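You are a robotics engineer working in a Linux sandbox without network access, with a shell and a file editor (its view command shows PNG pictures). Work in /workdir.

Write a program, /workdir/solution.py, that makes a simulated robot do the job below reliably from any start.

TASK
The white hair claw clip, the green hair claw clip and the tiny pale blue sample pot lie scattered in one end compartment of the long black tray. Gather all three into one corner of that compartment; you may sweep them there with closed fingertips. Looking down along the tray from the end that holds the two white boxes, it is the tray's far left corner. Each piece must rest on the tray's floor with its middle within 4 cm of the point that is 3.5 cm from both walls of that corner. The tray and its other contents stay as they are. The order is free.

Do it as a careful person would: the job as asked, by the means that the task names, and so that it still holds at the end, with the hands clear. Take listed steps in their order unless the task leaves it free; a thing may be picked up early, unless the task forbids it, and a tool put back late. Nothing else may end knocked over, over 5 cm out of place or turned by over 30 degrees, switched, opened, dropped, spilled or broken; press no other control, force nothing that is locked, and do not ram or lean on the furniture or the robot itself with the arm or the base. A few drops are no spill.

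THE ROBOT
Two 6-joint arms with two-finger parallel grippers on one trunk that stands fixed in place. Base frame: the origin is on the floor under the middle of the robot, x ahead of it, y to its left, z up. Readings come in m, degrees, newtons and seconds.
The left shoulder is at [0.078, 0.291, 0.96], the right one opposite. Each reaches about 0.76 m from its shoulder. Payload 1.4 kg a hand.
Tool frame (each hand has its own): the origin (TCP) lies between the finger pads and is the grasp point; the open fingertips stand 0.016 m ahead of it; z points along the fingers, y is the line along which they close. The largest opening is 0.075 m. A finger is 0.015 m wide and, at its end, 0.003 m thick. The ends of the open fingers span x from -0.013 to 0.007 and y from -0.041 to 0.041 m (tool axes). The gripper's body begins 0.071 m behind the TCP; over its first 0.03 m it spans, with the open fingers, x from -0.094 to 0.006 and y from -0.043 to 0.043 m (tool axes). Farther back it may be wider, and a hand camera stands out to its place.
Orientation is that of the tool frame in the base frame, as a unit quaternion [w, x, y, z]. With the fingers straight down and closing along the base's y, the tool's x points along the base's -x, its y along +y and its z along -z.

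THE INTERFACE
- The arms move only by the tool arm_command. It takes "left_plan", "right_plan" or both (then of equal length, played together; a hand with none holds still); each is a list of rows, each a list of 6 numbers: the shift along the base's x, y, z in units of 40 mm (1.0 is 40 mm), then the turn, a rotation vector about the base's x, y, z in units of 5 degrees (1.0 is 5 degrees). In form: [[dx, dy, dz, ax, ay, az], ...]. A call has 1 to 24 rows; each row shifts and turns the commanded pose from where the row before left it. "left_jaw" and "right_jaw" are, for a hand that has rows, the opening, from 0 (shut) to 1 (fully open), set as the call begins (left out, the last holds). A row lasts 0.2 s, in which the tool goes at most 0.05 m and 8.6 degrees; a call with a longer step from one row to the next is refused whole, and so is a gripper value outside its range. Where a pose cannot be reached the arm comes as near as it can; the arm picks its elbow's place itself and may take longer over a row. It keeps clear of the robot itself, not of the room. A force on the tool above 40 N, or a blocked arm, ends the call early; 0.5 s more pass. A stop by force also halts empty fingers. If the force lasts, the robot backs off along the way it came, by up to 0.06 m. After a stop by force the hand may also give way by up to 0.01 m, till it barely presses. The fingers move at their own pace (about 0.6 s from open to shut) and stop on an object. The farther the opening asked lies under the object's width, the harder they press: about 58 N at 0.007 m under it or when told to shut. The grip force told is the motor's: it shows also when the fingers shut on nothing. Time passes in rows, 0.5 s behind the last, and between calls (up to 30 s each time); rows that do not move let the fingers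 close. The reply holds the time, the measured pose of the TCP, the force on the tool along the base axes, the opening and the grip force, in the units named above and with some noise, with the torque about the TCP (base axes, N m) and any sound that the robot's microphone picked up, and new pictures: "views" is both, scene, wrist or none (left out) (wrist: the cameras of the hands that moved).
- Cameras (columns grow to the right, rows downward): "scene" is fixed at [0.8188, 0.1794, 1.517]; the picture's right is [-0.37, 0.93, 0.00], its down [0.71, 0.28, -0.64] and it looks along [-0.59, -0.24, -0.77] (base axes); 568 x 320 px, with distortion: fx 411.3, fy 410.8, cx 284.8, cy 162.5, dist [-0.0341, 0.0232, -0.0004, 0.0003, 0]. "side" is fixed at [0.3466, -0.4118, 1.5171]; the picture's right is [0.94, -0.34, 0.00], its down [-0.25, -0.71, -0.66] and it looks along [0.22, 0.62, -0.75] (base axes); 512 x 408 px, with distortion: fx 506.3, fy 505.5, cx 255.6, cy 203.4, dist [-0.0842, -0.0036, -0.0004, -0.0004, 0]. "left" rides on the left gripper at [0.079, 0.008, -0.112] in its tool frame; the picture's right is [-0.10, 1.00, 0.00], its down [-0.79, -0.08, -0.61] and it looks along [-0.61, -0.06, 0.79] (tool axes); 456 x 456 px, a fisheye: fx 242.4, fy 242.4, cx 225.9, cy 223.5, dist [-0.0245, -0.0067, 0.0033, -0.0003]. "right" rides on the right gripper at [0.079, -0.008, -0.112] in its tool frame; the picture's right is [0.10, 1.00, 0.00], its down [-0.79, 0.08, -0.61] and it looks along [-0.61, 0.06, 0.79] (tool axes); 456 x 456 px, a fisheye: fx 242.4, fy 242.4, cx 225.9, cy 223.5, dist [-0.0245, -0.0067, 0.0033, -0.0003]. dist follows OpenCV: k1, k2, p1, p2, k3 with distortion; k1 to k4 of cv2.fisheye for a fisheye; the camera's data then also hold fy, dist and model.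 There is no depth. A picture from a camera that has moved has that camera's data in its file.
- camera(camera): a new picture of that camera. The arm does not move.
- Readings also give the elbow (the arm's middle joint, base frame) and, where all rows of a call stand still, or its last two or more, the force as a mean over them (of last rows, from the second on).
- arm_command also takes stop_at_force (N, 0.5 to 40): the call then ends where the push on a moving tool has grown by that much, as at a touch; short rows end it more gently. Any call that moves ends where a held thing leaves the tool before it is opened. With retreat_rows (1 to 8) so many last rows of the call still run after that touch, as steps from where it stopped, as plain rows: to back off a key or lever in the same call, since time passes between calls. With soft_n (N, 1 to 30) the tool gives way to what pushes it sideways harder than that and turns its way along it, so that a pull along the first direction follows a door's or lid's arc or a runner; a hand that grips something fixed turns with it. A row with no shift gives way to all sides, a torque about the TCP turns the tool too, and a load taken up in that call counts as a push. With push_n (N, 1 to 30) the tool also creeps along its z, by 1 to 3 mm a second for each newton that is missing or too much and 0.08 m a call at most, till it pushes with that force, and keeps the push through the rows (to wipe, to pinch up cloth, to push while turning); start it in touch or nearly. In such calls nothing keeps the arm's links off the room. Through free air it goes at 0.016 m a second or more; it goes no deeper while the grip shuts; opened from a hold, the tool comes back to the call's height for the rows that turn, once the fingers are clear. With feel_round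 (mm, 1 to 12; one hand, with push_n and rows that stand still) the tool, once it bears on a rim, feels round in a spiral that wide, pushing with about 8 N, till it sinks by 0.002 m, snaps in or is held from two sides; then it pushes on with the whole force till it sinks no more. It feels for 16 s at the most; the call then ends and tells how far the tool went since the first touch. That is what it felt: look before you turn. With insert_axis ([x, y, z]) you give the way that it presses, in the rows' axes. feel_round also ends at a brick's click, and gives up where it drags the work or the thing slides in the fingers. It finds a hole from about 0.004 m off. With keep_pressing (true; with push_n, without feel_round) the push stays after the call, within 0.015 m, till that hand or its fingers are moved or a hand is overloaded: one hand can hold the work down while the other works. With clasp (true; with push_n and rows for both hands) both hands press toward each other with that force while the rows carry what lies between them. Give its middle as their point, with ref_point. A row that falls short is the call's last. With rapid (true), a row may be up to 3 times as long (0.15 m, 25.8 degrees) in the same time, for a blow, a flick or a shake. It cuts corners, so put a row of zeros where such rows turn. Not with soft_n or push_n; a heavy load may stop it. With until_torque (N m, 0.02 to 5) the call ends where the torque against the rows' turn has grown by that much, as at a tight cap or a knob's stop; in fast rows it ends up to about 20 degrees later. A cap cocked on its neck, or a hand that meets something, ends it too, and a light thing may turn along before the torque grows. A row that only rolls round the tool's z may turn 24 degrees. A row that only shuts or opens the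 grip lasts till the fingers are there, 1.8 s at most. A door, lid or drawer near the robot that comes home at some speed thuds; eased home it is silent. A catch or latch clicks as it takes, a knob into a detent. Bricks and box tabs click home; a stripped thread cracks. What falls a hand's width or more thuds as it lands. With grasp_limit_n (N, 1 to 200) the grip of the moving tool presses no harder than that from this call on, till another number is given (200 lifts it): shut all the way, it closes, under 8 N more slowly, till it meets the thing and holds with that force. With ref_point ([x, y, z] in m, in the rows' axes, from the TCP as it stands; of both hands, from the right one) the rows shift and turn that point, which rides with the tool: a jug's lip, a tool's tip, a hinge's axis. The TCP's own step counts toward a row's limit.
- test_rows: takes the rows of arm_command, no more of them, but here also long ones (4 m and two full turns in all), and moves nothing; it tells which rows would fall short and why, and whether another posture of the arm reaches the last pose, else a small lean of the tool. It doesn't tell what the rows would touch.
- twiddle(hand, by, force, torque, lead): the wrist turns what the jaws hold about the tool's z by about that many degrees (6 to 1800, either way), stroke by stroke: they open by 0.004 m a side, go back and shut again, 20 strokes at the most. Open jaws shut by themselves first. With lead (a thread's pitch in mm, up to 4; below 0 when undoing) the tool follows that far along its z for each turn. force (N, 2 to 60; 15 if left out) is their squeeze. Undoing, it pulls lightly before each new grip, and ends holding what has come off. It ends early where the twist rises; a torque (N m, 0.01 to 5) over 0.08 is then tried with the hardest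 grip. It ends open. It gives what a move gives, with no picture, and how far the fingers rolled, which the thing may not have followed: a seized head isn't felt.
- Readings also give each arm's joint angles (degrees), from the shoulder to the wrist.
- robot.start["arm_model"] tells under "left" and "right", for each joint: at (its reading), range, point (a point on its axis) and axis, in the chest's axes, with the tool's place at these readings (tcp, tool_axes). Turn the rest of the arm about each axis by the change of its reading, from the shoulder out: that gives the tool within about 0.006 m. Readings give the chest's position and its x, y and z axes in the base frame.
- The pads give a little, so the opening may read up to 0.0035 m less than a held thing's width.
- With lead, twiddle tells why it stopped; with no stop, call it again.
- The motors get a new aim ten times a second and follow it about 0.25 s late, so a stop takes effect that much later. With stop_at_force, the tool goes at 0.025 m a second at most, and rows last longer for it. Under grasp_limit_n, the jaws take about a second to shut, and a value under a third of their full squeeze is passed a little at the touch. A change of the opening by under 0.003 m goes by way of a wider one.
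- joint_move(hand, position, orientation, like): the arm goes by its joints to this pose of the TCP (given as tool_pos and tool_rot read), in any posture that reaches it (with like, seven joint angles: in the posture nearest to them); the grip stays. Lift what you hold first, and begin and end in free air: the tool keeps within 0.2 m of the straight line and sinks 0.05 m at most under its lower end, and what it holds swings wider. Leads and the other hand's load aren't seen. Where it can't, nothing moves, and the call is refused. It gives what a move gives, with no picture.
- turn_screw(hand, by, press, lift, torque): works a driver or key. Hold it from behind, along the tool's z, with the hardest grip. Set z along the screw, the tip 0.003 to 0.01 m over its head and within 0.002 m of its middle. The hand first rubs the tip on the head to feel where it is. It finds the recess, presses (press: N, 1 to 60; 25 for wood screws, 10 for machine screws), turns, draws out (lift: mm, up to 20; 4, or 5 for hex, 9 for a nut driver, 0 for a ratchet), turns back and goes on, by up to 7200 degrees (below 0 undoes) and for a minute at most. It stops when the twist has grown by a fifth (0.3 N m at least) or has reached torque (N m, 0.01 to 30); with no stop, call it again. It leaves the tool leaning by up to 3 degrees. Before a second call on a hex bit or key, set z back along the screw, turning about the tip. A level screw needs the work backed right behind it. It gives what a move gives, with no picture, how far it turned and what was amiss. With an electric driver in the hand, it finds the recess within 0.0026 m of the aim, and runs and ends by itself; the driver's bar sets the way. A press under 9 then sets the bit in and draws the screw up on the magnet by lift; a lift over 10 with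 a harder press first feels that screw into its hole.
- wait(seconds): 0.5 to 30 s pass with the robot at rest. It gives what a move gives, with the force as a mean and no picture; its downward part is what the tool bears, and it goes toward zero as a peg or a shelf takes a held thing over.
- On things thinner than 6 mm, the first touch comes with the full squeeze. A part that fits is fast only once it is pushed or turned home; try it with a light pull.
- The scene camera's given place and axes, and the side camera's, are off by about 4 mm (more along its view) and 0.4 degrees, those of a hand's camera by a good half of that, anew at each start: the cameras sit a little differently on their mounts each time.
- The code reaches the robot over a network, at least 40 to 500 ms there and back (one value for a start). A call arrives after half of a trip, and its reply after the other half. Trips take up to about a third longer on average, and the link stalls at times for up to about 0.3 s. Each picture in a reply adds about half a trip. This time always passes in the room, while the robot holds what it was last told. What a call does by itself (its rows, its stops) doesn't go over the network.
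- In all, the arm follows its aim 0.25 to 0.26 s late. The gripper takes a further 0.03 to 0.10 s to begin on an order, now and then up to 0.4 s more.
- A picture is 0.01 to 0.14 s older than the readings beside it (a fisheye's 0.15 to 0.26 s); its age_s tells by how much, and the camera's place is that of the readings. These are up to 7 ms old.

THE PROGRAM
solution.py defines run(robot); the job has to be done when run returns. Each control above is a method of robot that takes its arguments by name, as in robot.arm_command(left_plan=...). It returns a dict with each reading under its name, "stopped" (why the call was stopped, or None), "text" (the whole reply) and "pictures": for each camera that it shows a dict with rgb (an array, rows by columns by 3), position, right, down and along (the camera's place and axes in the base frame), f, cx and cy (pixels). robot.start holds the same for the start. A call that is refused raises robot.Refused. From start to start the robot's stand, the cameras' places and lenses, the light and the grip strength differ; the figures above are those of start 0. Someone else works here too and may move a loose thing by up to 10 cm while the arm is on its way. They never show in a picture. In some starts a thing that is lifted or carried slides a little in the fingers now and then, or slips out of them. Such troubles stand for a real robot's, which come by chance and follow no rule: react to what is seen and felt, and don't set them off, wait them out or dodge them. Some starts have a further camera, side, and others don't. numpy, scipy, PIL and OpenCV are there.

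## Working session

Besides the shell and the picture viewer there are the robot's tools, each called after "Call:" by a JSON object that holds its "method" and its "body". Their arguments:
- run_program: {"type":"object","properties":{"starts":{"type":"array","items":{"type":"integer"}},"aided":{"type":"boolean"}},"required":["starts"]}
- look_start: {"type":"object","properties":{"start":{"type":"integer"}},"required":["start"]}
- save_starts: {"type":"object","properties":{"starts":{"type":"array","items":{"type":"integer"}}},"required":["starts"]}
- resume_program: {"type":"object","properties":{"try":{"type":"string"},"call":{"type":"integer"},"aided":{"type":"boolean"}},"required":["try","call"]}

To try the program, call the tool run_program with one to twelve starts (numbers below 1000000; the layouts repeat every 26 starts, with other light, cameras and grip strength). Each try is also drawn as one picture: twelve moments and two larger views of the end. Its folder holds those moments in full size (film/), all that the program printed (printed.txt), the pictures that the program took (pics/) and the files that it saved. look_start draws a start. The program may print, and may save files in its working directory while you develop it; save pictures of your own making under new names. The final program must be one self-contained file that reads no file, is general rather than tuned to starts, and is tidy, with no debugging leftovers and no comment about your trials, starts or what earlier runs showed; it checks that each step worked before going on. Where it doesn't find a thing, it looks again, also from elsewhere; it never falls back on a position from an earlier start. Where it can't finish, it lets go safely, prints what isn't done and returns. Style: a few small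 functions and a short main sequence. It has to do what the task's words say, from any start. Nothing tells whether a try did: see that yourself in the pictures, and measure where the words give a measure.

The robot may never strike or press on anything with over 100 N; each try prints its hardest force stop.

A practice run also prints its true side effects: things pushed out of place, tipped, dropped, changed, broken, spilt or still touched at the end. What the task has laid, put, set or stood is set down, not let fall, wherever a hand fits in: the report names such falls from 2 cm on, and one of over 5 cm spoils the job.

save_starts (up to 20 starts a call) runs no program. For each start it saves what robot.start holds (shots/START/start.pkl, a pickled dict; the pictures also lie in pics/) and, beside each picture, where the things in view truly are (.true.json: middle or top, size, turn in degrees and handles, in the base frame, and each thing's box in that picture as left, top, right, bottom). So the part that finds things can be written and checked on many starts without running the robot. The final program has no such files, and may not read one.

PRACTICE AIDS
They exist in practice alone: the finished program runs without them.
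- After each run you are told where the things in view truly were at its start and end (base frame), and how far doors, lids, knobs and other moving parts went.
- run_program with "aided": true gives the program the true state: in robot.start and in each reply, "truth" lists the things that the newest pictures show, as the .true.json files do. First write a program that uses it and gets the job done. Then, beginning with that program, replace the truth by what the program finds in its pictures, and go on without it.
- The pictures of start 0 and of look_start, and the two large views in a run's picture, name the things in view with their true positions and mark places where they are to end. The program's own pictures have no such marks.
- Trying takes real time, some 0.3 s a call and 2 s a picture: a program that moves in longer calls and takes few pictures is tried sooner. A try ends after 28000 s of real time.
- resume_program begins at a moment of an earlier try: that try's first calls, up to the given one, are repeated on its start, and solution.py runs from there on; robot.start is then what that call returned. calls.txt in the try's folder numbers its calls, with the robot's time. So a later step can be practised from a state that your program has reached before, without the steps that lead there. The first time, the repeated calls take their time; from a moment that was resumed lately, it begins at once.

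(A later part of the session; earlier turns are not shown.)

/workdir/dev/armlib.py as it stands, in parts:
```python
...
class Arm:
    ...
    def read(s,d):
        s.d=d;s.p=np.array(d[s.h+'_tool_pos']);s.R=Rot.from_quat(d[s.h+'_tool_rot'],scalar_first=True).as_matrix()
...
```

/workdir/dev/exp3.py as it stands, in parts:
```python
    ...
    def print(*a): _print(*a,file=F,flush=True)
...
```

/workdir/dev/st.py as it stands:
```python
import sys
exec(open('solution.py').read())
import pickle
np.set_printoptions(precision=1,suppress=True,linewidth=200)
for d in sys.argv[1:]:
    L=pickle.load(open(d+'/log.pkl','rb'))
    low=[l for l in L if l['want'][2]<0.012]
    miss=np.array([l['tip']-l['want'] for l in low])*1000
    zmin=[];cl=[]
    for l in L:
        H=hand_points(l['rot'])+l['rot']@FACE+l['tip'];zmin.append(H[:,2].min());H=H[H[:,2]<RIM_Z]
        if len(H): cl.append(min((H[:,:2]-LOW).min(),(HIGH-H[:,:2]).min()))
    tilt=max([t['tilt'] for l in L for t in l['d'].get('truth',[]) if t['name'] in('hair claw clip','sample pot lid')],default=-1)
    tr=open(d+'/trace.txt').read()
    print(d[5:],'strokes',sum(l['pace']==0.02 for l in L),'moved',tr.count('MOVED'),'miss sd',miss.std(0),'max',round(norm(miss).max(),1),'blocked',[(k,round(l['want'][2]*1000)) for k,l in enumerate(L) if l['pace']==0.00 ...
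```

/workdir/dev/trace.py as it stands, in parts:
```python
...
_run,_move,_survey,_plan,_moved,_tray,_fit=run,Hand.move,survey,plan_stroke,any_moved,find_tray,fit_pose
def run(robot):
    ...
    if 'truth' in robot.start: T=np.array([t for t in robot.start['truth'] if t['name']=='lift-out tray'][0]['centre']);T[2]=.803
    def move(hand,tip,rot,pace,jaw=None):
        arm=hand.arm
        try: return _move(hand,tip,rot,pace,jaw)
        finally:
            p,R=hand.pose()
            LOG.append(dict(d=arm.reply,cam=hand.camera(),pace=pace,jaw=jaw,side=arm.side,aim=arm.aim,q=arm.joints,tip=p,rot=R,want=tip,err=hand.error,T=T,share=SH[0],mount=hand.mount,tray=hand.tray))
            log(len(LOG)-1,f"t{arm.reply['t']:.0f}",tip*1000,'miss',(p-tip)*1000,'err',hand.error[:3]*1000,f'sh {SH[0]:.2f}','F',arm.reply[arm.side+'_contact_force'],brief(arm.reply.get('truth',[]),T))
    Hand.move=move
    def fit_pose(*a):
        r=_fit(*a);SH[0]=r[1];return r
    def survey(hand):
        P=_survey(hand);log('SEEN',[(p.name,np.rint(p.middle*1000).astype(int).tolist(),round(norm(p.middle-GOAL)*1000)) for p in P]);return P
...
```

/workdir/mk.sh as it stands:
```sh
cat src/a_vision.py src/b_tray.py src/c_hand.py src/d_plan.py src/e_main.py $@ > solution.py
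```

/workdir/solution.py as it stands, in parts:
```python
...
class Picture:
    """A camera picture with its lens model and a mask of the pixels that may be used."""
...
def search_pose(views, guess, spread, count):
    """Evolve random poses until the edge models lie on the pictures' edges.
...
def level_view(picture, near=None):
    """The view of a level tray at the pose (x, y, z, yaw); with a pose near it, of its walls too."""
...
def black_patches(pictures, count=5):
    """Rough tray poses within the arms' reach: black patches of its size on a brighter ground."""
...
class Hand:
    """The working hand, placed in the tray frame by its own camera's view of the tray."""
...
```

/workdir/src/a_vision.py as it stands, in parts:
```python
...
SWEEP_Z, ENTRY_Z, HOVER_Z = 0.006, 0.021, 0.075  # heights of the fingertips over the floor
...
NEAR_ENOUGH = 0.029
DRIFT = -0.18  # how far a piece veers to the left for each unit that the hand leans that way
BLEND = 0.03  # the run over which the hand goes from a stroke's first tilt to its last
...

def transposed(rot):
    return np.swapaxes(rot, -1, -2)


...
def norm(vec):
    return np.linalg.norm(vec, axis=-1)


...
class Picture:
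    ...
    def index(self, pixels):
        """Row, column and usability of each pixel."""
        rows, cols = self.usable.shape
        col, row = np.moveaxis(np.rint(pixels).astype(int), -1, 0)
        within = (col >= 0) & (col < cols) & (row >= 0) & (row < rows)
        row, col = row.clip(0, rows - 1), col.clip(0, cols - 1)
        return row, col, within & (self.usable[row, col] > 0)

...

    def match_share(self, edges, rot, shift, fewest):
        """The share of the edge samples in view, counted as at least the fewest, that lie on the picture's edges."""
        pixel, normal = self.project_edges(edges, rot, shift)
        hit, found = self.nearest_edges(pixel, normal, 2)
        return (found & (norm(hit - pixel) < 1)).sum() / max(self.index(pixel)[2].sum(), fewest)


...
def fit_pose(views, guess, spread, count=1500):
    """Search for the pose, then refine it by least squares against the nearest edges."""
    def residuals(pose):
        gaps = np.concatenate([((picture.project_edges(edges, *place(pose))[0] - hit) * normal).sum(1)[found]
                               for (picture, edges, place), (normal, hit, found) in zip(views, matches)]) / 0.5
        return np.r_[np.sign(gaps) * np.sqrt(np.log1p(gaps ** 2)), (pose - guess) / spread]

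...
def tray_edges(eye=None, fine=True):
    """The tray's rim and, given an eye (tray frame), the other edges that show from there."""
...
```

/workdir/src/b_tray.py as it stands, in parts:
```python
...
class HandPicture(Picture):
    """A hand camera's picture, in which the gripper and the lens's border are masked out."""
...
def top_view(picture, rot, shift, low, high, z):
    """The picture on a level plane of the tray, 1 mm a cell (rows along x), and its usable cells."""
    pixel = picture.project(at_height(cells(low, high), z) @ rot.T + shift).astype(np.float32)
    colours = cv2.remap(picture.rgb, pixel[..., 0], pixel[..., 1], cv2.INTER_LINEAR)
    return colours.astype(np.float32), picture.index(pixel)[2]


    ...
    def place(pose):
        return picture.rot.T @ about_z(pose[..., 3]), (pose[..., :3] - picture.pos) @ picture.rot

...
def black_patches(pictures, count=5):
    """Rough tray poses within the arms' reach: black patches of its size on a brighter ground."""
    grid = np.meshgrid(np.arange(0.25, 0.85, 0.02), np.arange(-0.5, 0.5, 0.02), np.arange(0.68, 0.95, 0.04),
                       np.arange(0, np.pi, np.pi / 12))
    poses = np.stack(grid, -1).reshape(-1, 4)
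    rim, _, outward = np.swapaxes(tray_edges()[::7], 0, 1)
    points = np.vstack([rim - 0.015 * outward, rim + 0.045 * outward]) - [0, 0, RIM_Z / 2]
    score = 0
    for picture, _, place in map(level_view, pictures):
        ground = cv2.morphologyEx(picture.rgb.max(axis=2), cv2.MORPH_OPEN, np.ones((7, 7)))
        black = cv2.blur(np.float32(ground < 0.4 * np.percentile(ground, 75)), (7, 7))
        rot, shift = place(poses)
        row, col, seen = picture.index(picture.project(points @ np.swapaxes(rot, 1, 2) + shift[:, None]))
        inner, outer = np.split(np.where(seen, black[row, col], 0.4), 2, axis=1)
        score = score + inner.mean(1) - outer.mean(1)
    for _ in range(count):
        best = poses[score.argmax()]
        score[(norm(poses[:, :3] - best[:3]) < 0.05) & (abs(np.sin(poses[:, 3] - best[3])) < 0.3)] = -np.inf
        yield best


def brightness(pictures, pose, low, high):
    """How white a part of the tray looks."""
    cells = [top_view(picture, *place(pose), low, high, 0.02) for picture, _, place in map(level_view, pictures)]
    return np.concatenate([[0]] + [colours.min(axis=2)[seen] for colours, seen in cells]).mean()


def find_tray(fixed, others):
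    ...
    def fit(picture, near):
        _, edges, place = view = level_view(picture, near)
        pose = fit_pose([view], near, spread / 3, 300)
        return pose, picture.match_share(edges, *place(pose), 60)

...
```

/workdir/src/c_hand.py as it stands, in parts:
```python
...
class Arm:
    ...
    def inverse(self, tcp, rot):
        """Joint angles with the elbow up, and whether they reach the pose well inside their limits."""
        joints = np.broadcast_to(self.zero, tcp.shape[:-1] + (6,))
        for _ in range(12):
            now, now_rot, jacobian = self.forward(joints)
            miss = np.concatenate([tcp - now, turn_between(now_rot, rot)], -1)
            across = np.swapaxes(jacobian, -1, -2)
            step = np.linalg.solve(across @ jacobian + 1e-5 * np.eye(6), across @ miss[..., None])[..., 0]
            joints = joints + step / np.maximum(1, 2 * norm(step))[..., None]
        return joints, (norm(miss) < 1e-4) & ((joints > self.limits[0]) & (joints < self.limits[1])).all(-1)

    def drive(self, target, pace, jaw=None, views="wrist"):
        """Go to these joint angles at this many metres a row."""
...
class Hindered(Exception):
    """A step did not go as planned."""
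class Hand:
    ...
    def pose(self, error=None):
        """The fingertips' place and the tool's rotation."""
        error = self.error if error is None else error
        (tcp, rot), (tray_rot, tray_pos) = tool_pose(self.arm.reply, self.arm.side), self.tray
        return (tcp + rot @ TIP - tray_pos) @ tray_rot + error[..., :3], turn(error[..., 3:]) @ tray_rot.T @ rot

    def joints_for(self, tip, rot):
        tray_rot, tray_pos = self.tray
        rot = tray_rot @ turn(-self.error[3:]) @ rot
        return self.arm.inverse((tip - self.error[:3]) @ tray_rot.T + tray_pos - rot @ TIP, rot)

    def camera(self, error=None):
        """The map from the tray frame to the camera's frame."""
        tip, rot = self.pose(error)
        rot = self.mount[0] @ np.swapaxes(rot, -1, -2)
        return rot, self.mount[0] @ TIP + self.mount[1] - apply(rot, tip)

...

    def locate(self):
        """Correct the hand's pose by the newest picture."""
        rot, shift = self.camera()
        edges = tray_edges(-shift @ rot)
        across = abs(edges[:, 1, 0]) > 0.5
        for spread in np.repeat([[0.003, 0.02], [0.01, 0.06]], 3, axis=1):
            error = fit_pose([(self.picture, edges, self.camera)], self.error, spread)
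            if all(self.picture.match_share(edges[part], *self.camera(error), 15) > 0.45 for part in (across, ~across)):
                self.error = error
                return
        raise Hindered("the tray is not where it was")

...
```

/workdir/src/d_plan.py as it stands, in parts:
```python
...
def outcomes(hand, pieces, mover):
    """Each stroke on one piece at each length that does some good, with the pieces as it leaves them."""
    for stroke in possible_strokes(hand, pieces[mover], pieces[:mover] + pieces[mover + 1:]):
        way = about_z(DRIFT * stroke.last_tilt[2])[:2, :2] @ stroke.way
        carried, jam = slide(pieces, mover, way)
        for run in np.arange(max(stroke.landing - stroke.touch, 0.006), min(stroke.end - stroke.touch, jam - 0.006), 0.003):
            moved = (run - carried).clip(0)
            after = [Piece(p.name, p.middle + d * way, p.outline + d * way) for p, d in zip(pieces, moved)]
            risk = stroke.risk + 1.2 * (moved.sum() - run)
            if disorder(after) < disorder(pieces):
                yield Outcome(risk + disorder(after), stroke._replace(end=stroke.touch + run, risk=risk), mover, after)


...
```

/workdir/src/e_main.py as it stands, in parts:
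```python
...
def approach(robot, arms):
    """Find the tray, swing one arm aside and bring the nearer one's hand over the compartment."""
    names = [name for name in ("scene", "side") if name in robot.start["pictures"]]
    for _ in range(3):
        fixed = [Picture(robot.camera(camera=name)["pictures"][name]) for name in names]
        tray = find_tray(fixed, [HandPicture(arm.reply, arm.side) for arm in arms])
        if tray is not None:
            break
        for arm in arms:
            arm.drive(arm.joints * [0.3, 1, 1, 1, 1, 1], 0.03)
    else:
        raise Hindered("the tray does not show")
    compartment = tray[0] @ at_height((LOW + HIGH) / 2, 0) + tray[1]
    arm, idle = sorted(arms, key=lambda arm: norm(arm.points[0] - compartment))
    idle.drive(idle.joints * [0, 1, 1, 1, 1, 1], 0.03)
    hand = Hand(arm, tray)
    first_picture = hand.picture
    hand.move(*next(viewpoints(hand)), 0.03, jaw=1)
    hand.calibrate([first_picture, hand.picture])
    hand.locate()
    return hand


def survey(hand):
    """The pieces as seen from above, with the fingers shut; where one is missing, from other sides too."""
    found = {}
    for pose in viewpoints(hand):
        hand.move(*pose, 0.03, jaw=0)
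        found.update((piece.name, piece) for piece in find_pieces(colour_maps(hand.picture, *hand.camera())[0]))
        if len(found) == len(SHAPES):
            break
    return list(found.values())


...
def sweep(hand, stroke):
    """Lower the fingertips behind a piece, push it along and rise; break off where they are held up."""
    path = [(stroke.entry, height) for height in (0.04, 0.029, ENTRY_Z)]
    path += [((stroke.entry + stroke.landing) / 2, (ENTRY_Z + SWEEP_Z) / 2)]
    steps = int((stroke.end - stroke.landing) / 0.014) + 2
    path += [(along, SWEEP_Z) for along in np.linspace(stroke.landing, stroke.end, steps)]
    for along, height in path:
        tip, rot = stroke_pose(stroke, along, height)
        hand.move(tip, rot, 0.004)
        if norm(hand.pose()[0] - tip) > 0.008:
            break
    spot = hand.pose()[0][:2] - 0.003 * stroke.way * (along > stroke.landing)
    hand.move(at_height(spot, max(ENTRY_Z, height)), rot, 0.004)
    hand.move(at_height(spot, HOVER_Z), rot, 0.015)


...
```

```bash
cd /workdir && python - <<'E'
p='src/a_vision.py';s=open(p).read()
s=s.replace('''    def match_share(self, edges, rot, shift, fewest):
        """The share of the edge samples in view, counted as at least the fewest, that lie on the picture's edges."""''','''    def match_share(self, edges, rot, shift):
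        """The share of the edge samples in view that lie on the picture's edges."""''').replace(".sum(), fewest)",".sum(), 60)")
s=s.replace("DRIFT = -0.18  # how far a piece veers to the left for each unit that the hand leans that way","DRIFT = np.array([0.15, 0.0, -0.2])  # how far a piece veers to the left for each unit of the hand's tilt")
open(p,'w').write(s)
p='src/b_tray.py';s=open(p).read()
s=s.replace("*place(pose), 60)","*place(pose))").replace("np.swapaxes(rot, 1, 2)","transposed(rot)")
s=s.replace('''    cells = [top_view(picture, *place(pose), low, high, 0.02) for picture, _, place in map(level_view, pictures)]
    return np.concatenate([[0]] + [colours.min(axis=2)[seen] for colours, seen in cells]).mean()''','''    views = [top_view(picture, *place(pose), low, high, 0.02) for picture, _, place in map(level_view, pictures)]
    return np.concatenate([[0]] + [colours.min(axis=2)[seen] for colours, seen in views]).mean()''')
open(p,'w').write(s)
p='src/c_hand.py';s=open(p).read()
s=s.replace("np.swapaxes(jacobian, -1, -2)","transposed(jacobian)").replace("np.swapaxes(rot, -1, -2)","transposed(rot)")
s=s[:s.index('    def locate(self):')]+'''    def locate(self, least_match):
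        """Correct the hand's pose by the best of a few fits of the tray to the newest picture."""
        rot, shift = self.camera()
        edges, fits = tray_edges(-shift @ rot), {}
        for spread in ([0.003, 0.02], [0.003, 0.02], [0.01, 0.06], [0.01, 0.06]):
            error = fit_pose([(self.picture, edges, self.camera)], self.error, np.repeat(spread, 3))
            fits.setdefault(self.picture.match_share(edges, *self.camera(error)), error)
            if max(fits) > 0.9:
                break
        if max(fits) < least_match:
            raise Hindered("the tray is not where it was")
        self.error = fits[max(fits)]

    def move(self, tip, rot, pace, jaw=None, least_match=0.5):
        self.arm.drive(self.joints_for(tip, rot)[0], pace, jaw)
        self.picture = HandPicture(self.arm.reply, self.arm.side)
        self.locate(least_match)

    def creep(self, tip, rot):
        """Move slowly, with a second go after a miss; tells whether the fingertips got there."""
        for leeway in (0.007, 0.005):
            self.move(tip, rot, 0.004)
            if norm(self.pose()[0] - tip) < leeway:
                return True
        return False
'''
open(p,'w').write(s)
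p='src/d_plan.py';s=open(p).read()
s=s.replace("DRIFT * stroke.last_tilt[2]","DRIFT @ stroke.first_tilt")
open(p,'w').write(s)
p='src/e_main.py';s=open(p).read()
s=s.replace("    hand.locate()\n","    hand.locate(least_match=0.75)\n").replace("hand.move(*pose, 0.03, jaw=0)","hand.move(*pose, 0.03, jaw=0, least_match=0.75)")
s=s.replace("for height in (0.04, 0.029, ENTRY_Z)","for height in (0.058, 0.04, 0.029, ENTRY_Z)")
s=s.replace('''        hand.move(tip, rot, 0.004)
        if norm(hand.pose()[0] - tip) > 0.008:
            break''','''        if not hand.creep(tip, rot):
            break''')
open(p,'w').write(s)
p='dev/trace.py';s=open(p).read()
s=s.replace("def move(hand,tip,rot,pace,jaw=None):","def move(hand,tip,rot,pace,jaw=None,**kw):").replace("_move(hand,tip,rot,pace,jaw)","_move(hand,tip,rot,pace,jaw,**kw)")
s=s.replace("            p,R=hand.pose()\n","            p,R=hand.pose();c=hand.camera();SH[0]=hand.picture.match_share(tray_edges(-c[1]@c[0]),*c)\n")
s=s.replace('''    def fit_pose(*a):
        r=_fit(*a);SH[0]=r[1];return r
''','')
open(p,'w').write(s)
E
grep -n "blocked\|miss" /dev/null; for r in runs/00[89]*; do awk -v r=$r '/^[0-9]/' $r/trace.txt >/dev/null; done; sh mk.sh; python dev/st.py runs/00[89]* | cut -c1-170
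```

```text
008_start10 strokes 6 moved 0 miss sd [1.7 1.5 3.3] max 14.4 blocked [(46, 9)] zmin 2.6 clear 1.8 share 0.77 tilt 0 F 13
008_start11 strokes 6 moved 0 miss sd [1.1 1.9 2.1] max 9.0 blocked [(41, 7)] zmin 2.3 clear 2.4 share 0.77 tilt 0 F 10
008_start12 strokes 3 moved 0 miss sd [1.6 1.3 1.2] max 4.6 blocked [] zmin 3.7 clear 3.4 share 0.72 tilt 0 F 13
008_start13 strokes 3 moved 0 miss sd [0.6 0.9 1.7] max 3.8 blocked [] zmin 2.9 clear 3.4 share 0.89 tilt 0 F 12
008_start14 strokes 4 moved 0 miss sd [1.7 1.3 2.4] max 6.1 blocked [] zmin 2.3 clear 3.1 share 0.73 tilt 1 F 14
008_start15 strokes 7 moved 0 miss sd [0.9 1.1 1.5] max 3.3 blocked [] zmin 3.2 clear 3.5 share 0.72 tilt 1 F 14
008_start8 strokes 12 moved 10 miss sd [1.7 1.  1.7] max 4.4 blocked [] zmin 2.3 clear 2.5 share 0.68 tilt 0 F 12
008_start9 strokes 3 moved 0 miss sd [0.9 1.4 1.8] max 4.7 blocked [] zmin 2.2 clear 2.0 share 0.73 tilt 0 F 15
009_start16 strokes 3 moved 0 miss sd [1.1 1.2 1. ] max 4.0 blocked [] zmin 4.8 clear 4.2 share 0.74 tilt 0 F 14
009_start17 strokes 5 moved 0 miss sd [1.3 1.3 1. ] max 4.9 blocked [(19, 42)] zmin 4.3 clear 2.1 share 0.72 tilt 0 F 13
009_start18 strokes 4 moved 0 miss sd [1.  1.9 1.8] max 7.1 blocked [] zmin 2.2 clear 2.6 share 0.70 tilt 0 F 14
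009_start19 strokes 4 moved 0 miss sd [1.2 1.3 1.7] max 4.1 blocked [] zmin 3.9 clear 3.8 share 0.78 tilt 0 F 12
009_start20 strokes 4 moved 0 miss sd [0.9 1.3 1.7] max 5.0 blocked [(19, 42)] zmin 3.1 clear 2.2 share 0.85 tilt 0 F 16
009_start28 strokes 4 moved 0 miss sd [1.1 1.6 2. ] max 7.3 blocked [] zmin 2.0 clear 1.8 share 0.77 tilt 0 F 14
009_start32 strokes 4 moved 0 miss sd [1.  1.8 2.1] max 6.5 blocked [(44, 21)] zmin 2.1 clear 3.0 share 0.75 tilt 0 F 14
009_start8 strokes 5 moved 0 miss sd [1.5 1.5 1.9] max 4.8 blocked [(32, 43), (37, 43)] zmin 3.7 clear 3.0 share 0.66 tilt 0 F 13
```

```bash
cd /workdir && cat > dev/inject.py <<'E'


_ft,_creep,N=find_tray,Hand.creep,[0,0]
def find_tray(*a):
    N[0]+=1
    if N[0]==1: return None
    r=_ft(*a)
    return (r[0],r[1]+[-0.05,0.05,0]) if N[0]==2 and r else r
def creep(hand,tip,rot):
    r=_creep(hand,tip,rot);N[1]+=1
    if N[1]==7: raise Hindered('injected')
    return r
Hand.creep=creep
E
sh mk.sh dev/inject.py dev/trace.py; python -c "exec(open('solution.py').read())"
```

```text
(no output)
```

Call:
{"method": "run_program", "body": {"starts": [21,30,27,36], "aided": true}}

```text
start 21: the program ran to its end; ended at 294 s after 86 calls; force stops 0; side effects: none; picture: runs/010_start21/film.png
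truly, at the start (base frame, m): sample pot middle [0.5, 0.011, 0.808], turned -90.0 degrees; lift-out tray lash compartment top [0.5, -0.019, 0.803], turned -90.0 degrees; hair claw clip middle [0.459, -0.045, 0.816], turned -90.0 degrees; hair claw clip middle [0.453, 0.001, 0.815], turned -90.0 degrees; hoop earring middle [0.463, 0.095, 0.805], turned -80.0 degrees; blotting sheet box middle [0.466, 0.219, 0.814], turned -91.0 degrees; lift-out tray middle [0.5, 0.1, 0.826], turned -90.0 degrees; hair claw jaw middle [0.47, -0.045, 0.813], turned to -0.0 degrees (shut 0.0, open 50.0); hair claw jaw middle [0.463, 0.001, 0.812], turned to -0.0 degrees (shut 0.0, open 50.0); sample pot lid middle [0.5, 0.011, 0.814], turned -90.0 degrees; earring card middle [0.528, 0.1, 0.803], turned -76.0 degrees; hoop earring middle [0.531, 0.104, 0.805], turned 180.0 degrees; nail gem box middle [0.534, 0.219, 0.814], turned -89.0 degrees; rinsing bowl middle [0.69, 0.19, 0.828], turned -90.0 degrees; bronzer compact lid middle [0.69, 0.05, 0.813], turned to -0.0 degrees (shut 0.0, open 120.0); bronzer compact middle [0.69, 0.05, 0.804], turned -90.0 degrees
truly, at the end (base frame, m): sample pot middle [0.524, -0.055, 0.808], turned -93.0 degrees; lift-out tray lash compartment top [0.5, -0.019, 0.803], turned -90.0 degrees; hair claw clip middle [0.542, -0.05, 0.816], turned -95.0 degrees; hair claw clip middle [0.518, -0.02, 0.815], turned -108.0 degrees; nail gem box middle [0.534, 0.219, 0.814], turned -89.0 degrees; lift-out tray middle [0.5, 0.1, 0.826], turned -90.0 degrees; hair claw jaw middle [0.528, -0.024, 0.812], turned to -0.0 degrees (shut 0.0, open 50.0); hoop earring middle [0.463, 0.095, 0.805], turned -80.0 degrees; blotting sheet box middle [0.466,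 0.219, 0.814], turned -91.0 degrees; earring card middle [0.528, 0.1, 0.803], turned -76.0 degrees; hoop earring middle [0.531, 0.104, 0.805], turned -180.0 degrees; sample pot lid middle [0.524, -0.055, 0.814], turned -93.0 degrees; hair claw jaw middle [0.552, -0.051, 0.813], turned to -0.0 degrees (shut 0.0, open 50.0); rinsing bowl middle [0.69, 0.19, 0.828], turned -90.0 degrees; bronzer compact lid middle [0.69, 0.05, 0.813], turned to -0.0 degrees (shut 0.0, open 120.0); bronzer compact middle [0.69, 0.05, 0.804], turned -90.0 degrees
truly, parts that move: hair claw jaw turns from 0 (shut) to 50 (open) degrees: -0 at the start, -0 to -0 on the way, -0 at the end; hair claw jaw turns from 0 (shut) to 50 (open) degrees: -0 at the start, -0 to -0 on the way, -0 at the end; bronzer compact lid turns from 0 (shut) to 120 (open) degrees: -0 at the start, -0 to -0 on the way, -0 at the end; straightener arm turns from 0 (shut) to 7 (open) degrees: -0 at the start, -0 to -0 on the way, -0 at the end; hair claw jaw turns from 0 (shut) to 50 (open) degrees: -0 at the start, -0 to -0 on the way, -0 at the end; hair claw jaw turns from 0 (shut) to 50 (open) degrees: -0 at the start, -0 to -0 on the way, -0 at the end; hair claw jaw turns from 0 (shut) to 50 (open) degrees: -0 at the start, -0 to -0 on the way, -0 at the end; hair claw jaw turns from 0 (shut) to 50 (open) degrees: -0 at the start, -0 to -0 on the way, -0 at the end
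Backing off: the tray is not where it was.
Backing off: injected.
Done: all three pieces lie in the corner.

start 30: the program crashed; ended at 30 s after 10 calls; force stops 0; side effects: top tray is still touched; picture: runs/010_start30/film.png
truly, at the start (base frame, m): sample pot middle [0.5, 0.061, 0.808], turned -90.0 degrees; lift-out tray lash compartment top [0.5, 0.031, 0.803], turned -90.0 degrees; hair claw clip middle [0.459, 0.005, 0.816], turned -90.0 degrees; hair claw clip middle [0.453, 0.051, 0.815], turned -90.0 degrees; hoop earring middle [0.463, 0.145, 0.805], turned -80.0 degrees; blotting sheet box middle [0.466, 0.269, 0.814], turned -91.0 degrees; lift-out tray middle [0.5, 0.15, 0.826], turned -90.0 degrees; hair claw jaw middle [0.463, 0.051, 0.812], turned to -0.0 degrees (shut 0.0, open 50.0); hair claw jaw middle [0.47, 0.005, 0.813], turned to -0.0 degrees (shut 0.0, open 50.0); sample pot lid middle [0.5, 0.061, 0.814], turned -90.0 degrees; earring card middle [0.528, 0.15, 0.803], turned -76.0 degrees; hoop earring middle [0.531, 0.154, 0.805], turned 180.0 degrees; nail gem box middle [0.534, 0.269, 0.814], turned -89.0 degrees
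truly, at the end (base frame, m): sample pot middle [0.507, 0.057, 0.808], turned -91.0 degrees; lift-out tray lash compartment top [0.507, 0.027, 0.803], turned -91.0 degrees; hair claw clip middle [0.465, 0.003, 0.816], turned -91.0 degrees; hair claw clip middle [0.46, 0.049, 0.815], turned -91.0 degrees; hoop earring middle [0.472, 0.142, 0.805], turned -81.0 degrees; lift-out tray middle [0.51, 0.146, 0.826], turned -91.0 degrees; blotting sheet box middle [0.478, 0.266, 0.814], turned -91.0 degrees; hoop earring middle [0.541, 0.15, 0.805], turned 178.0 degrees; earring card middle [0.537, 0.145, 0.803], turned -77.0 degrees; nail gem box middle [0.546, 0.264, 0.814], turned -90.0 degrees; sample pot lid middle [0.507, 0.057, 0.814], turned -91.0 degrees; hair claw jaw middle [0.47, 0.048, 0.812], turned to -0.0 degrees (shut 0.0, open 50.0); hair claw jaw middle [0.476, 0.002, 0.813], turned to -0.0 degrees (shut 0.0, open 50.0); rinsing bowl middle [0.69, 0.24, 0.828], turned -90.0 degrees; bronzer compact lid middle [0.69, 0.1, 0.813], turned to -0.0 degrees (shut 0.0, open 120.0); bronzer compact middle [0.69, 0.1, 0.804], turned -90.0 degrees
truly, parts that move: hair claw jaw turns from 0 (shut) to 50 (open) degrees: -0 at the start, -0 to -0 on the way, -0 at the end; hair claw jaw turns from 0 (shut) to 50 (open) degrees: -0 at the start, -0 to -0 on the way, -0 at the end; bronzer compact lid turns from 0 (shut) to 120 (open) degrees: -0 at the start, -0 to -0 on the way, -0 at the end; hair claw jaw turns from 0 (shut) to 50 (open) degrees: -0 at the start, -0 to -0 on the way, -0 at the end; hair claw jaw turns from 0 (shut) to 50 (open) degrees: -0 at the start, -0 to -0 on the way, -0 at the end; hair claw jaw turns from 0 (shut) to 50 (open) degrees: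 -0 at the start, -0 to -0 on the way, -0 at the end; hair claw jaw turns from 0 (shut) to 50 (open) degrees: -0 at the start, -0 to -0 on the way, -0 at the end
Backing off: the tray is not where it was.
Traceback (most recent call last):
  File "solution.py", line 834, in run
    try: _run(robot)
         ~~~~^^^^^^^
  File "solution.py", line 776, in run
    withdraw(arm)
    ~~~~~~~~^^^^^
  File "solution.py", line 760, in withdraw
    arm.drive(arm.inverse(at_height(tcp, min(tcp[2] + 0.08, arm.tcp[2])), rot)[0], 0.01)
    ~~~~~~~~~^^^^^^^^^^^^^^^^^^^^^^^^^^^^^^^^^^^^^^^^^^^^^^^^^^^^^^^^^^^^^^^^^^^^^^^^^^^
  File "solution.py", line 437, in drive
    self.reply, rows = self.robot.arm_command(**order), rows[24:]
                       ~~~~~~~~~~~~~~~~~~~~~~^^^^^^^^^
Refused: row 1 steps farther than a row can; nothing moved

start 27: the program ran to its end; ended at 264 s after 88 calls; force stops 0; side effects: none; picture: runs/010_start27/film.png
truly, at the start (base frame, m): lift-out tray lash compartment top [0.5, -0.069, 0.803], turned -90.0 degrees; hair claw clip middle [0.459, -0.095, 0.816], turned -90.0 degrees; hair claw clip middle [0.453, -0.049, 0.815], turned -90.0 degrees; blotting sheet box middle [0.466, 0.169, 0.814], turned -91.0 degrees; hoop earring middle [0.463, 0.045, 0.805], turned -80.0 degrees; lift-out tray middle [0.5, 0.05, 0.826], turned -90.0 degrees; hair claw jaw middle [0.463, -0.049, 0.812], turned to -0.0 degrees (shut 0.0, open 50.0); hair claw jaw middle [0.47, -0.095, 0.813], turned to -0.0 degrees (shut 0.0, open 50.0); sample pot lid middle [0.5, -0.039, 0.814], turned -90.0 degrees; earring card middle [0.528, 0.05, 0.803], turned -76.0 degrees; hoop earring middle [0.531, 0.054, 0.805], turned 180.0 degrees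; nail gem box middle [0.534, 0.169, 0.814], turned -89.0 degrees
truly, at the end (base frame, m): lift-out tray lash compartment top [0.5, -0.069, 0.803], turned -90.0 degrees; hair claw clip middle [0.541, -0.1, 0.816], turned -95.0 degrees; hair claw clip middle [0.518, -0.072, 0.815], turned -113.0 degrees; lift-out tray middle [0.5, 0.05, 0.826], turned -90.0 degrees; hair claw jaw middle [0.527, -0.077, 0.812], turned to -0.0 degrees (shut 0.0, open 50.0); hoop earring middle [0.463, 0.045, 0.805], turned -80.0 degrees; sample pot lid middle [0.525, -0.102, 0.814], turned -93.0 degrees; earring card middle [0.528, 0.05, 0.803], turned -76.0 degrees; hoop earring middle [0.531, 0.054, 0.805], turned 180.0 degrees; hair claw jaw middle [0.551, -0.101, 0.813], turned to -0.0 degrees (shut 0.0, open 50.0); blotting sheet box middle [0.466, 0.169, 0.814], turned -91.0 degrees; nail gem box middle [0.534, 0.169, 0.814], turned -89.0 degrees; bronzer compact lid middle [0.69, 0.0, 0.813], turned to -0.0 degrees (shut 0.0, open 120.0); bronzer compact middle [0.69, 0.0, 0.804], turned -90.0 degrees; rinsing bowl middle [0.69, 0.14, 0.828], turned -90.0 degrees; brow gel cap middle [0.78, -0.009, 0.808], turned 90.0 degrees
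truly, parts that move: hair claw jaw turns from 0 (shut) to 50 (open) degrees: -0 at the start, -0 to -0 on the way, -0 at the end; hair claw jaw turns from 0 (shut) to 50 (open) degrees: -0 at the start, -0 to -0 on the way, -0 at the end; straightener arm turns from 0 (shut) to 7 (open) degrees: -0 at the start, -0 to -0 on the way, -0 at the end; bronzer compact lid turns from 0 (shut) to 120 (open) degrees: -0 at the start, -0 to -0 on the way, -0 at the end; hair claw jaw turns from 0 (shut) to 50 (open) degrees: -0 at the start, -0 to -0 on the way, -0 at the end; hair claw jaw turns from 0 (shut) to 50 (open) degrees: -0 at the start, -0 to -0 on the way, -0 at the end; hair claw jaw turns from 0 (shut) to 50 (open) degrees: -0 at the start, -0 to -0 on the way, -0 at the end; hair claw jaw turns from 0 (shut) to 50 (open) degrees: -0 at the start, -0 to -0 on the way, -0 at the end
Backing off: the tray is not where it was.
Backing off: injected.
Done: all three pieces lie in the corner.

start 36: the program ran to its end; ended at 235 s after 79 calls; force stops 0; side effects: none; picture: runs/010_start36/film.png
truly, at the start (base frame, m): sample pot middle [0.55, -0.039, 0.808], turned -90.0 degrees; lift-out tray lash compartment top [0.55, -0.069, 0.803], turned -90.0 degrees; hair claw clip middle [0.509, -0.095, 0.816], turned -90.0 degrees; hair claw clip middle [0.503, -0.049, 0.815], turned -90.0 degrees; hair claw jaw middle [0.52, -0.095, 0.813], turned to -0.0 degrees (shut 0.0, open 50.0); hair claw jaw middle [0.513, -0.049, 0.812], turned to -0.0 degrees (shut 0.0, open 50.0); hoop earring middle [0.513, 0.045, 0.805], turned -80.0 degrees; blotting sheet box middle [0.516, 0.169, 0.814], turned -91.0 degrees; sample pot lid middle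 [0.55, -0.039, 0.814], turned -90.0 degrees; lift-out tray middle [0.55, 0.05, 0.826], turned -90.0 degrees; earring card middle [0.578, 0.05, 0.803], turned -76.0 degrees; hoop earring middle [0.581, 0.054, 0.805], turned 180.0 degrees; nail gem box middle [0.584, 0.169, 0.814], turned -89.0 degrees
truly, at the end (base frame, m): sample pot middle [0.573, -0.108, 0.808], turned -93.0 degrees; lift-out tray lash compartment top [0.55, -0.069, 0.803], turned -90.0 degrees; hair claw clip middle [0.594, -0.094, 0.816], turned -90.0 degrees; hair claw clip middle [0.565, -0.069, 0.815], turned -107.0 degrees; lift-out tray middle [0.55, 0.05, 0.826], turned -90.0 degrees; hair claw jaw middle [0.575, -0.073, 0.812], turned to -0.0 degrees (shut 0.0, open 50.0); hoop earring middle [0.513, 0.045, 0.805], turned -80.0 degrees; earring card middle [0.578, 0.05, 0.803], turned -76.0 degrees; hoop earring middle [0.581, 0.054, 0.805], turned 180.0 degrees; sample pot lid middle [0.573, -0.108, 0.814], turned -93.0 degrees; hair claw jaw middle [0.605, -0.094, 0.813], turned to -0.0 degrees (shut 0.0, open 50.0); blotting sheet box middle [0.516, 0.169, 0.814], turned -91.0 degrees; nail gem box middle [0.584, 0.169, 0.814], turned -89.0 degrees; bronzer compact lid middle [0.74, 0.0, 0.813], turned to -0.0 degrees (shut 0.0, open 120.0); bronzer compact middle [0.74, 0.0, 0.804], turned -90.0 degrees; rinsing bowl middle [0.74, 0.14, 0.828], turned -90.0 degrees
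truly, parts that move: hair claw jaw turns from 0 (shut) to 50 (open) degrees: -0 at the start, -0 to -0 on the way, -0 at the end; hair claw jaw turns from 0 (shut) to 50 (open) degrees: -0 at the start, -0 to -0 on the way, -0 at the end; straightener arm turns from 0 (shut) to 7 (open) degrees: -0 at the start, -0 to -0 on the way, -0 at the end; bronzer compact lid turns from 0 (shut) to 120 (open) degrees: -0 at the start, -0 to -0 on the way, -0 at the end; hair claw jaw turns from 0 (shut) to 50 (open) degrees: -0 at the start, -0 to -0 on the way, -0 at the end; hair claw jaw turns from 0 (shut) to 50 (open) degrees: -0 at the start, -0 to -0 on the way, -0 at the end; hair claw jaw turns from 0 (shut) to 50 (open) degrees: -0 at the start, -0 to -0 on the way, -0 at the end; hair claw jaw turns from 0 (shut) to 50 (open) degrees: -0 at the start, -0 to -0 on the way, -0 at the end
Backing off: injected.
Done: all three pieces lie in the corner.
```

```bash
cd /workdir && cat runs/010_start30/calls.txt | cut -c1-300; cut -c1-200 runs/010_start30/trace.txt; ls runs/010_start30 runs/010_start30/pics
```

```text
1 0.1 s camera
2 0.5 s camera
3 2.2 s arm_command
4 4.1 s arm_command
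5 4.5 s camera
6 4.8 s camera
7 18.6 s arm_command
8 24.4 s arm_command
9 26.1 s arm_command
TRAY None
TRAY (array([504.5, 235.9, 666.2]), np.float64(0.5506722543785368))
0 t26 [  8.  -68.5  92.7] miss [-36.9  22.1  67.7] err [0. 0. 0.] sh 0.04 F [-11.5, 7.7, 29.1] P[6,-92,11]/-91/0 W[-41,-101,12]/-91/0 G[-36,-147,13]/-91/0 T[9,-4,23]/-91/0
runs/010_start30:
calls.txt
film
film.png
log.pkl
pics
printed.txt
solution.py
trace.txt

runs/010_start30/pics:
000_left.json
000_left.png
000_right.json
000_right.png
000_scene.json
000_scene.png
000_side.json
000_side.png
001_scene.json
001_scene.png
002_side.json
002_side.png
003_left.json
003_left.png
004_right.json
004_right.png
005_scene.json
005_scene.png
006_side.json
006_side.png
007_right.json
007_right.png
011_left.json
011_left.png
```

View /workdir/runs/010_start30/film.png

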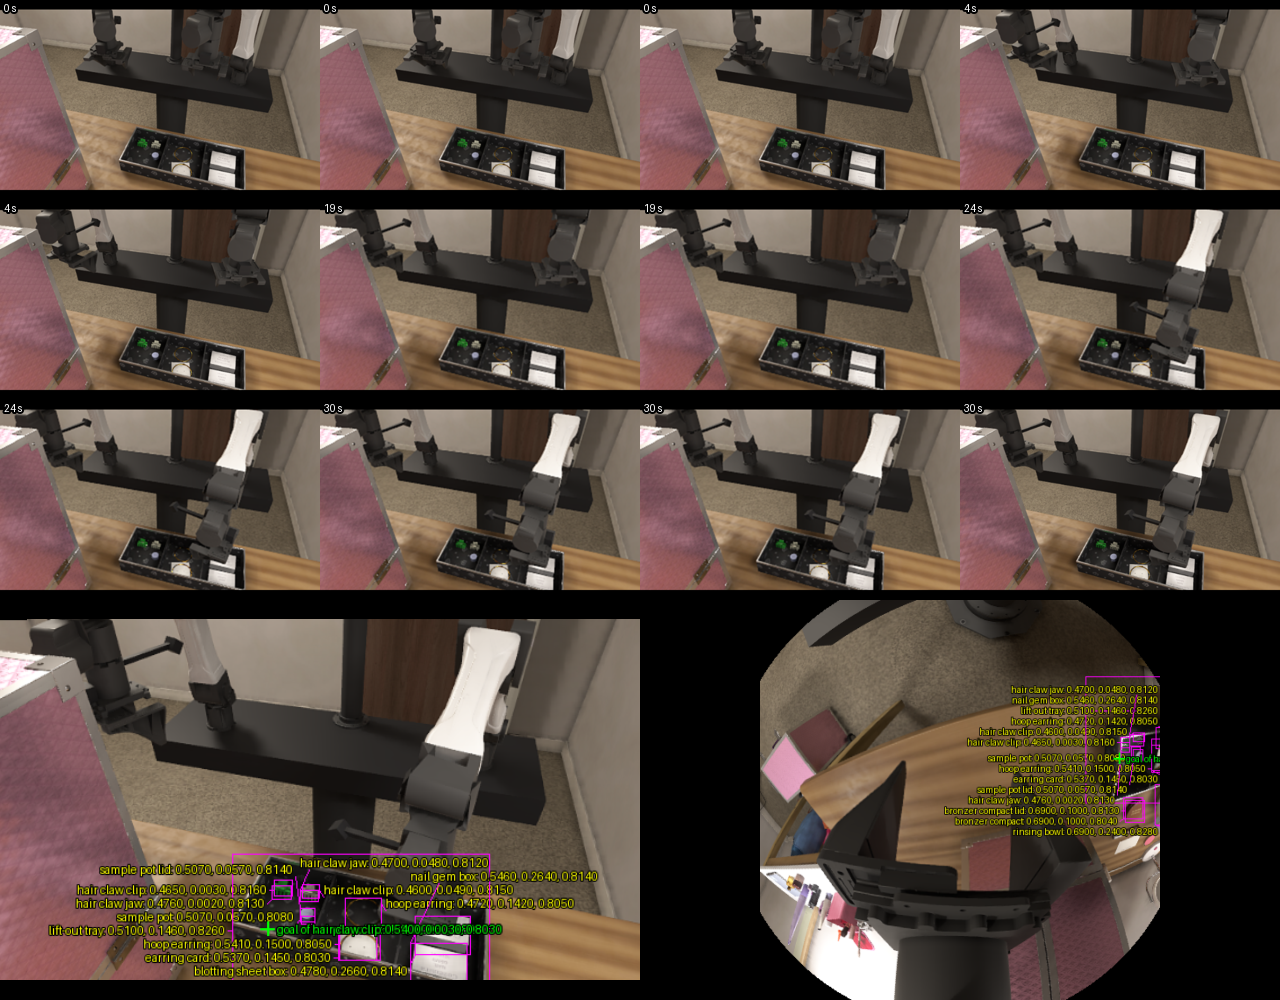

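```bash
cd /workdir && sh mk.sh && cat runs/010_start30/pics/005_scene.json | head -c 700; echo; cat > dev/t25.py <<'E'
import json,glob
from PIL import Image
exec(open('solution.py').read())
np.set_printoptions(precision=3,suppress=True,linewidth=200)
def load(p):
    d=json.load(open(p+'.json'));d['rgb']=np.array(Image.open(p+'.png').convert('RGB'));return Picture(d)
D='runs/010_start30/pics/'
fixed=[load(D+'005_scene'),load(D+'006_side')];others=[load(D+'003_left'),load(D+'004_right')]
for o in others:
    o.usable[:]=0;cv2.circle(o.usable,(226,224),256,1,-1);o.usable[300:]=0
spread=np.array([0.02, 0.02, 0.03, 0.12])
for rep in range(2):
  for g in black_patches(fixed+others):
    near=search_pose([level_view(p,g) for p in fixed],g,spread,2000);print(g,near,end=' ')
    for p in fixed:
        v=level_view(p,near);q=fit_pose([v],near,spread/3,300);print(q,round(p.match_share(v[1],*v[2](q)),2),end=' ')
    print()
E
python dev/t25.py
```

```text
{"position": [0.918, 0.1957, 1.3949], "right": [-0.2708, 0.9626, 0.0], "down": [0.6073, 0.1708, -0.7759], "along": [-0.7469, -0.2101, -0.6308], "f": 395.2, "cx": 284.8, "cy": 162.5, "fy": 394.7, "dist": [-0.0341, 0.0232, -0.0004, 0.0003, 0], "model": "radial", "age_s": 0.071}
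[0.51 0.14 0.8  0.  ] [ 0.5    0.149  0.802 -0.004] [ 0.498  0.149  0.801 -0.003] 0.74 [0.49  0.147 0.811 0.049] 0.23 
[0.51 0.06 0.8  0.  ] [ 0.5    0.058  0.805 -0.017] [ 0.495  0.055  0.797 -0.003] 0.59 [ 0.496  0.056  0.816 -0.   ] 0.21 
[0.41  0.06  0.8   1.309] [0.393 0.049 0.806 1.56 ] [0.4   0.048 0.815 1.567] 0.39 [0.393 0.047 0.806 1.573] 0.33 
[0.55 0.22 0.68 0.  ] [ 0.556  0.231  0.666 -0.001] [0.554 0.239 0.666 0.012] 0.77 [ 0.558  0.231  0.664 -0.001] 0.25 
[0.51 0.1  0.84 2.88] [0.501 0.149 0.803 3.131] [0.498 0.149 0.801 3.138] 0.74 [0.49  0.147 0.811 3.19 ] 0.23 
[0.51 0.14 0.8  0.  ] [ 0.5    0.149  0.801 -0.008] [ 0.498  0.149  0.801 -0.003] 0.74 [0.49  0.148 0.811 0.047] 0.22 
[0.51 0.06 0.8  0.  ] [ 0.5    0.055  0.803 -0.008] [ 0.495  0.055  0.797 -0.003] 0.59 [ 0.496  0.055  0.817 -0.001] 0.21 
[0.41  0.06  0.8   1.309] [0.394 0.048 0.806 1.56 ] [0.4   0.048 0.815 1.567] 0.39 [0.393 0.048 0.806 1.573] 0.33 
[0.55 0.22 0.68 0.  ] [0.555 0.23  0.667 0.006] [0.554 0.239 0.665 0.012] 0.77 [0.557 0.23  0.665 0.   ] 0.25 
[0.51 0.1  0.84 2.88] [0.5   0.149 0.803 3.132] [0.498 0.149 0.801 3.138] 0.74 [0.49  0.147 0.811 3.19 ] 0.23 
```

```bash
cd /workdir && python -c "
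import cv2,numpy as np
D='runs/010_start30/pics/'
I=[cv2.imread(D+n+'.png') for n in('005_scene','006_side','003_left','004_right')]
I=[cv2.copyMakeBorder(i,0,456-i.shape[0],0,0,0) for i in I]
cv2.imwrite('/tmp/m.png',np.hstack(I))"; grep TRAY runs/0{08,09,10}*/trace.txt | cut -c1-120
```

```text
runs/008_start10/trace.txt:TRAY (array([552.5,  50.2, 802.2]), np.float64(-0.01783498121563451))
runs/008_start11/trace.txt:TRAY (array([500.2, 100.8, 802. ]), np.float64(-0.30131704615252836))
runs/008_start12/trace.txt:TRAY (array([501.2, 149.8, 797.2]), np.float64(-0.018332904072393248))
runs/008_start13/trace.txt:TRAY (array([500.7,  47.2, 802.7]), np.float64(0.1486276648248964))
runs/008_start14/trace.txt:TRAY (array([546. ,  48.4, 795.4]), np.float64(-0.22965073056983706))
runs/008_start15/trace.txt:TRAY (array([500.4, 101. , 801. ]), np.float64(-0.17430332088602085))
runs/008_start8/trace.txt:TRAY (array([495.3, 152.9, 794.3]), np.float64(-0.028002398460950213))
runs/008_start9/trace.txt:TRAY (array([501.2,  49.6, 797.8]), np.float64(0.07025782925375468))
runs/009_start16/trace.txt:TRAY (array([497.5, 149.9, 803.7]), np.float64(-0.2011137925297032))
runs/009_start17/trace.txt:TRAY (array([496.9,  48.1, 798.4]), np.float64(-0.13981132969937102))
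runs/009_start18/trace.txt:TRAY (array([547.4,  50.4, 799.7]), np.float64(-0.02267750054237366))
runs/009_start19/trace.txt:TRAY (array([498.3,  99.8, 798. ]), np.float64(-0.015591060178545547))
runs/009_start20/trace.txt:TRAY (array([498.3, 100.2, 803. ]), np.float64(0.0223066356826117))
runs/009_start28/trace.txt:TRAY (array([551. ,  53.4, 802.3]), np.float64(0.11979727267931531))
runs/009_start32/trace.txt:TRAY (array([547.3,  49.3, 801.8]), np.float64(-0.33343241517128297))
runs/009_start8/trace.txt:TRAY (array([495.3, 152.9, 794.3]), np.float64(-0.02804713165380959))
runs/010_start21/trace.txt:TRAY None
runs/010_start21/trace.txt:TRAY (array([441.6, 147.5, 796.2]), np.float64(0.12831607997513883))
runs/010_start21/trace.txt:TRAY (array([496. ,  99.4, 798.2]), np.float64(0.08607457583622155))
runs/010_start21/trace.txt:TRAY (array([496. ,  99.4, 798.1]), np.float64(0.09730660184064174))
runs/010_start27/trace.txt:TRAY None
runs/010_start27/trace.txt:TRAY (array([444.4, 100.8, 794.9]), np.float64(-0.25131260738470523))
runs/010_start27/trace.txt:TRAY (array([494.6,  50.5, 795.4]), np.float64(-0.2813414284990919))
runs/010_start27/trace.txt:TRAY (array([494.5,  50.9, 795.1]), np.float64(-0.24075761563093576))
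runs/010_start30/trace.txt:TRAY None
runs/010_start30/trace.txt:TRAY (array([504.5, 235.9, 666.2]), np.float64(0.5506722543785368))
runs/010_start36/trace.txt:TRAY None
runs/010_start36/trace.txt:TRAY (array([494.5,  95.9, 805.6]), np.float64(-0.43236355281426575))
runs/010_start36/trace.txt:TRAY (array([548.8,  46.5, 804.2]), np.float64(-0.24564770887326334))
```

View /tmp/m.png

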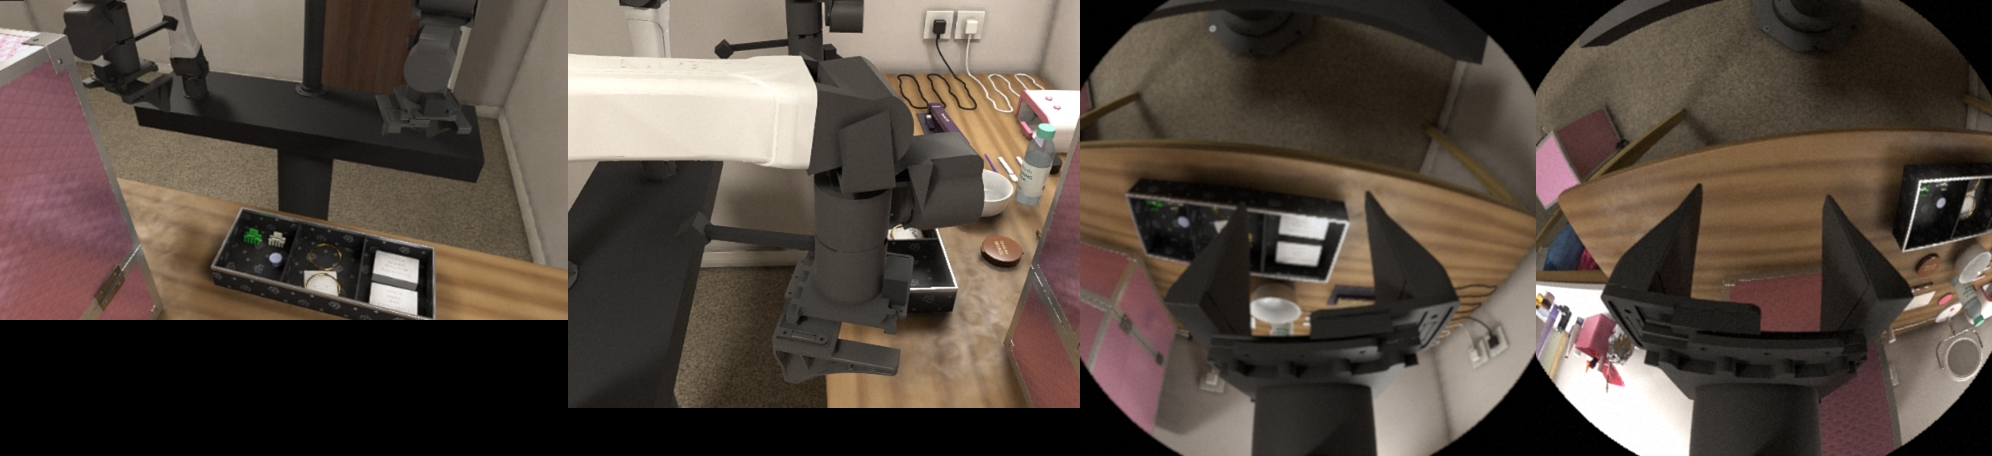

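Call:
{"method": "save_starts", "body": {"starts": [40,41,42,43,44,45,46,47,48,49,50,51,52,53,54,55,56,57,58,59]}}

```text
shots/40: start.pkl, pics/000_scene.true.json, pics/000_right.true.json, pics/000_left.true.json, pics/000_side.true.json
shots/41: start.pkl, pics/000_scene.true.json, pics/000_right.true.json, pics/000_left.true.json, pics/000_side.true.json
shots/42: start.pkl, pics/000_scene.true.json, pics/000_right.true.json, pics/000_left.true.json, pics/000_side.true.json
shots/43: start.pkl, pics/000_scene.true.json, pics/000_right.true.json, pics/000_left.true.json, pics/000_side.true.json
shots/44: start.pkl, pics/000_scene.true.json, pics/000_right.true.json, pics/000_left.true.json, pics/000_side.true.json
shots/45: start.pkl, pics/000_scene.true.json, pics/000_right.true.json, pics/000_left.true.json, pics/000_side.true.json
shots/46: start.pkl, pics/000_scene.true.json, pics/000_right.true.json, pics/000_left.true.json, pics/000_side.true.json
shots/47: start.pkl, pics/000_scene.true.json, pics/000_right.true.json, pics/000_left.true.json, pics/000_side.true.json
shots/48: start.pkl, pics/000_scene.true.json, pics/000_right.true.json, pics/000_left.true.json, pics/000_side.true.json
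shots/49: start.pkl, pics/000_scene.true.json, pics/000_right.true.json, pics/000_left.true.json, pics/000_side.true.json
shots/50: start.pkl, pics/000_scene.true.json, pics/000_right.true.json, pics/000_left.true.json, pics/000_side.true.json
shots/51: start.pkl, pics/000_scene.true.json, pics/000_right.true.json, pics/000_left.true.json, pics/000_side.true.json
shots/52: start.pkl, pics/000_scene.true.json, pics/000_right.true.json, pics/000_left.true.json, pics/000_side.true.json
shots/53: start.pkl, pics/000_scene.true.json, pics/000_right.true.json, pics/000_left.true.json, pics/000_side.true.json
shots/54: start.pkl, pics/000_scene.true.json, pics/000_right.true.json, pics/000_left.true.json, pics/000_side.true.json
shots/55: start.pkl, pics/000_scene.true.json, pics/000_right.true.json, pics/000_left.true.json, pics/000_side.true.json
shots/56: start.pkl, pics/000_scene.true.json, pics/000_right.true.json, pics/000_left.true.json, pics/000_side.true.json
shots/57: start.pkl, pics/000_scene.true.json, pics/000_right.true.json, pics/000_left.true.json, pics/000_side.true.json
shots/58: start.pkl, pics/000_scene.true.json, pics/000_right.true.json, pics/000_left.true.json, pics/000_side.true.json
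shots/59: start.pkl, pics/000_scene.true.json, pics/000_right.true.json, pics/000_left.true.json, pics/000_side.true.json
```

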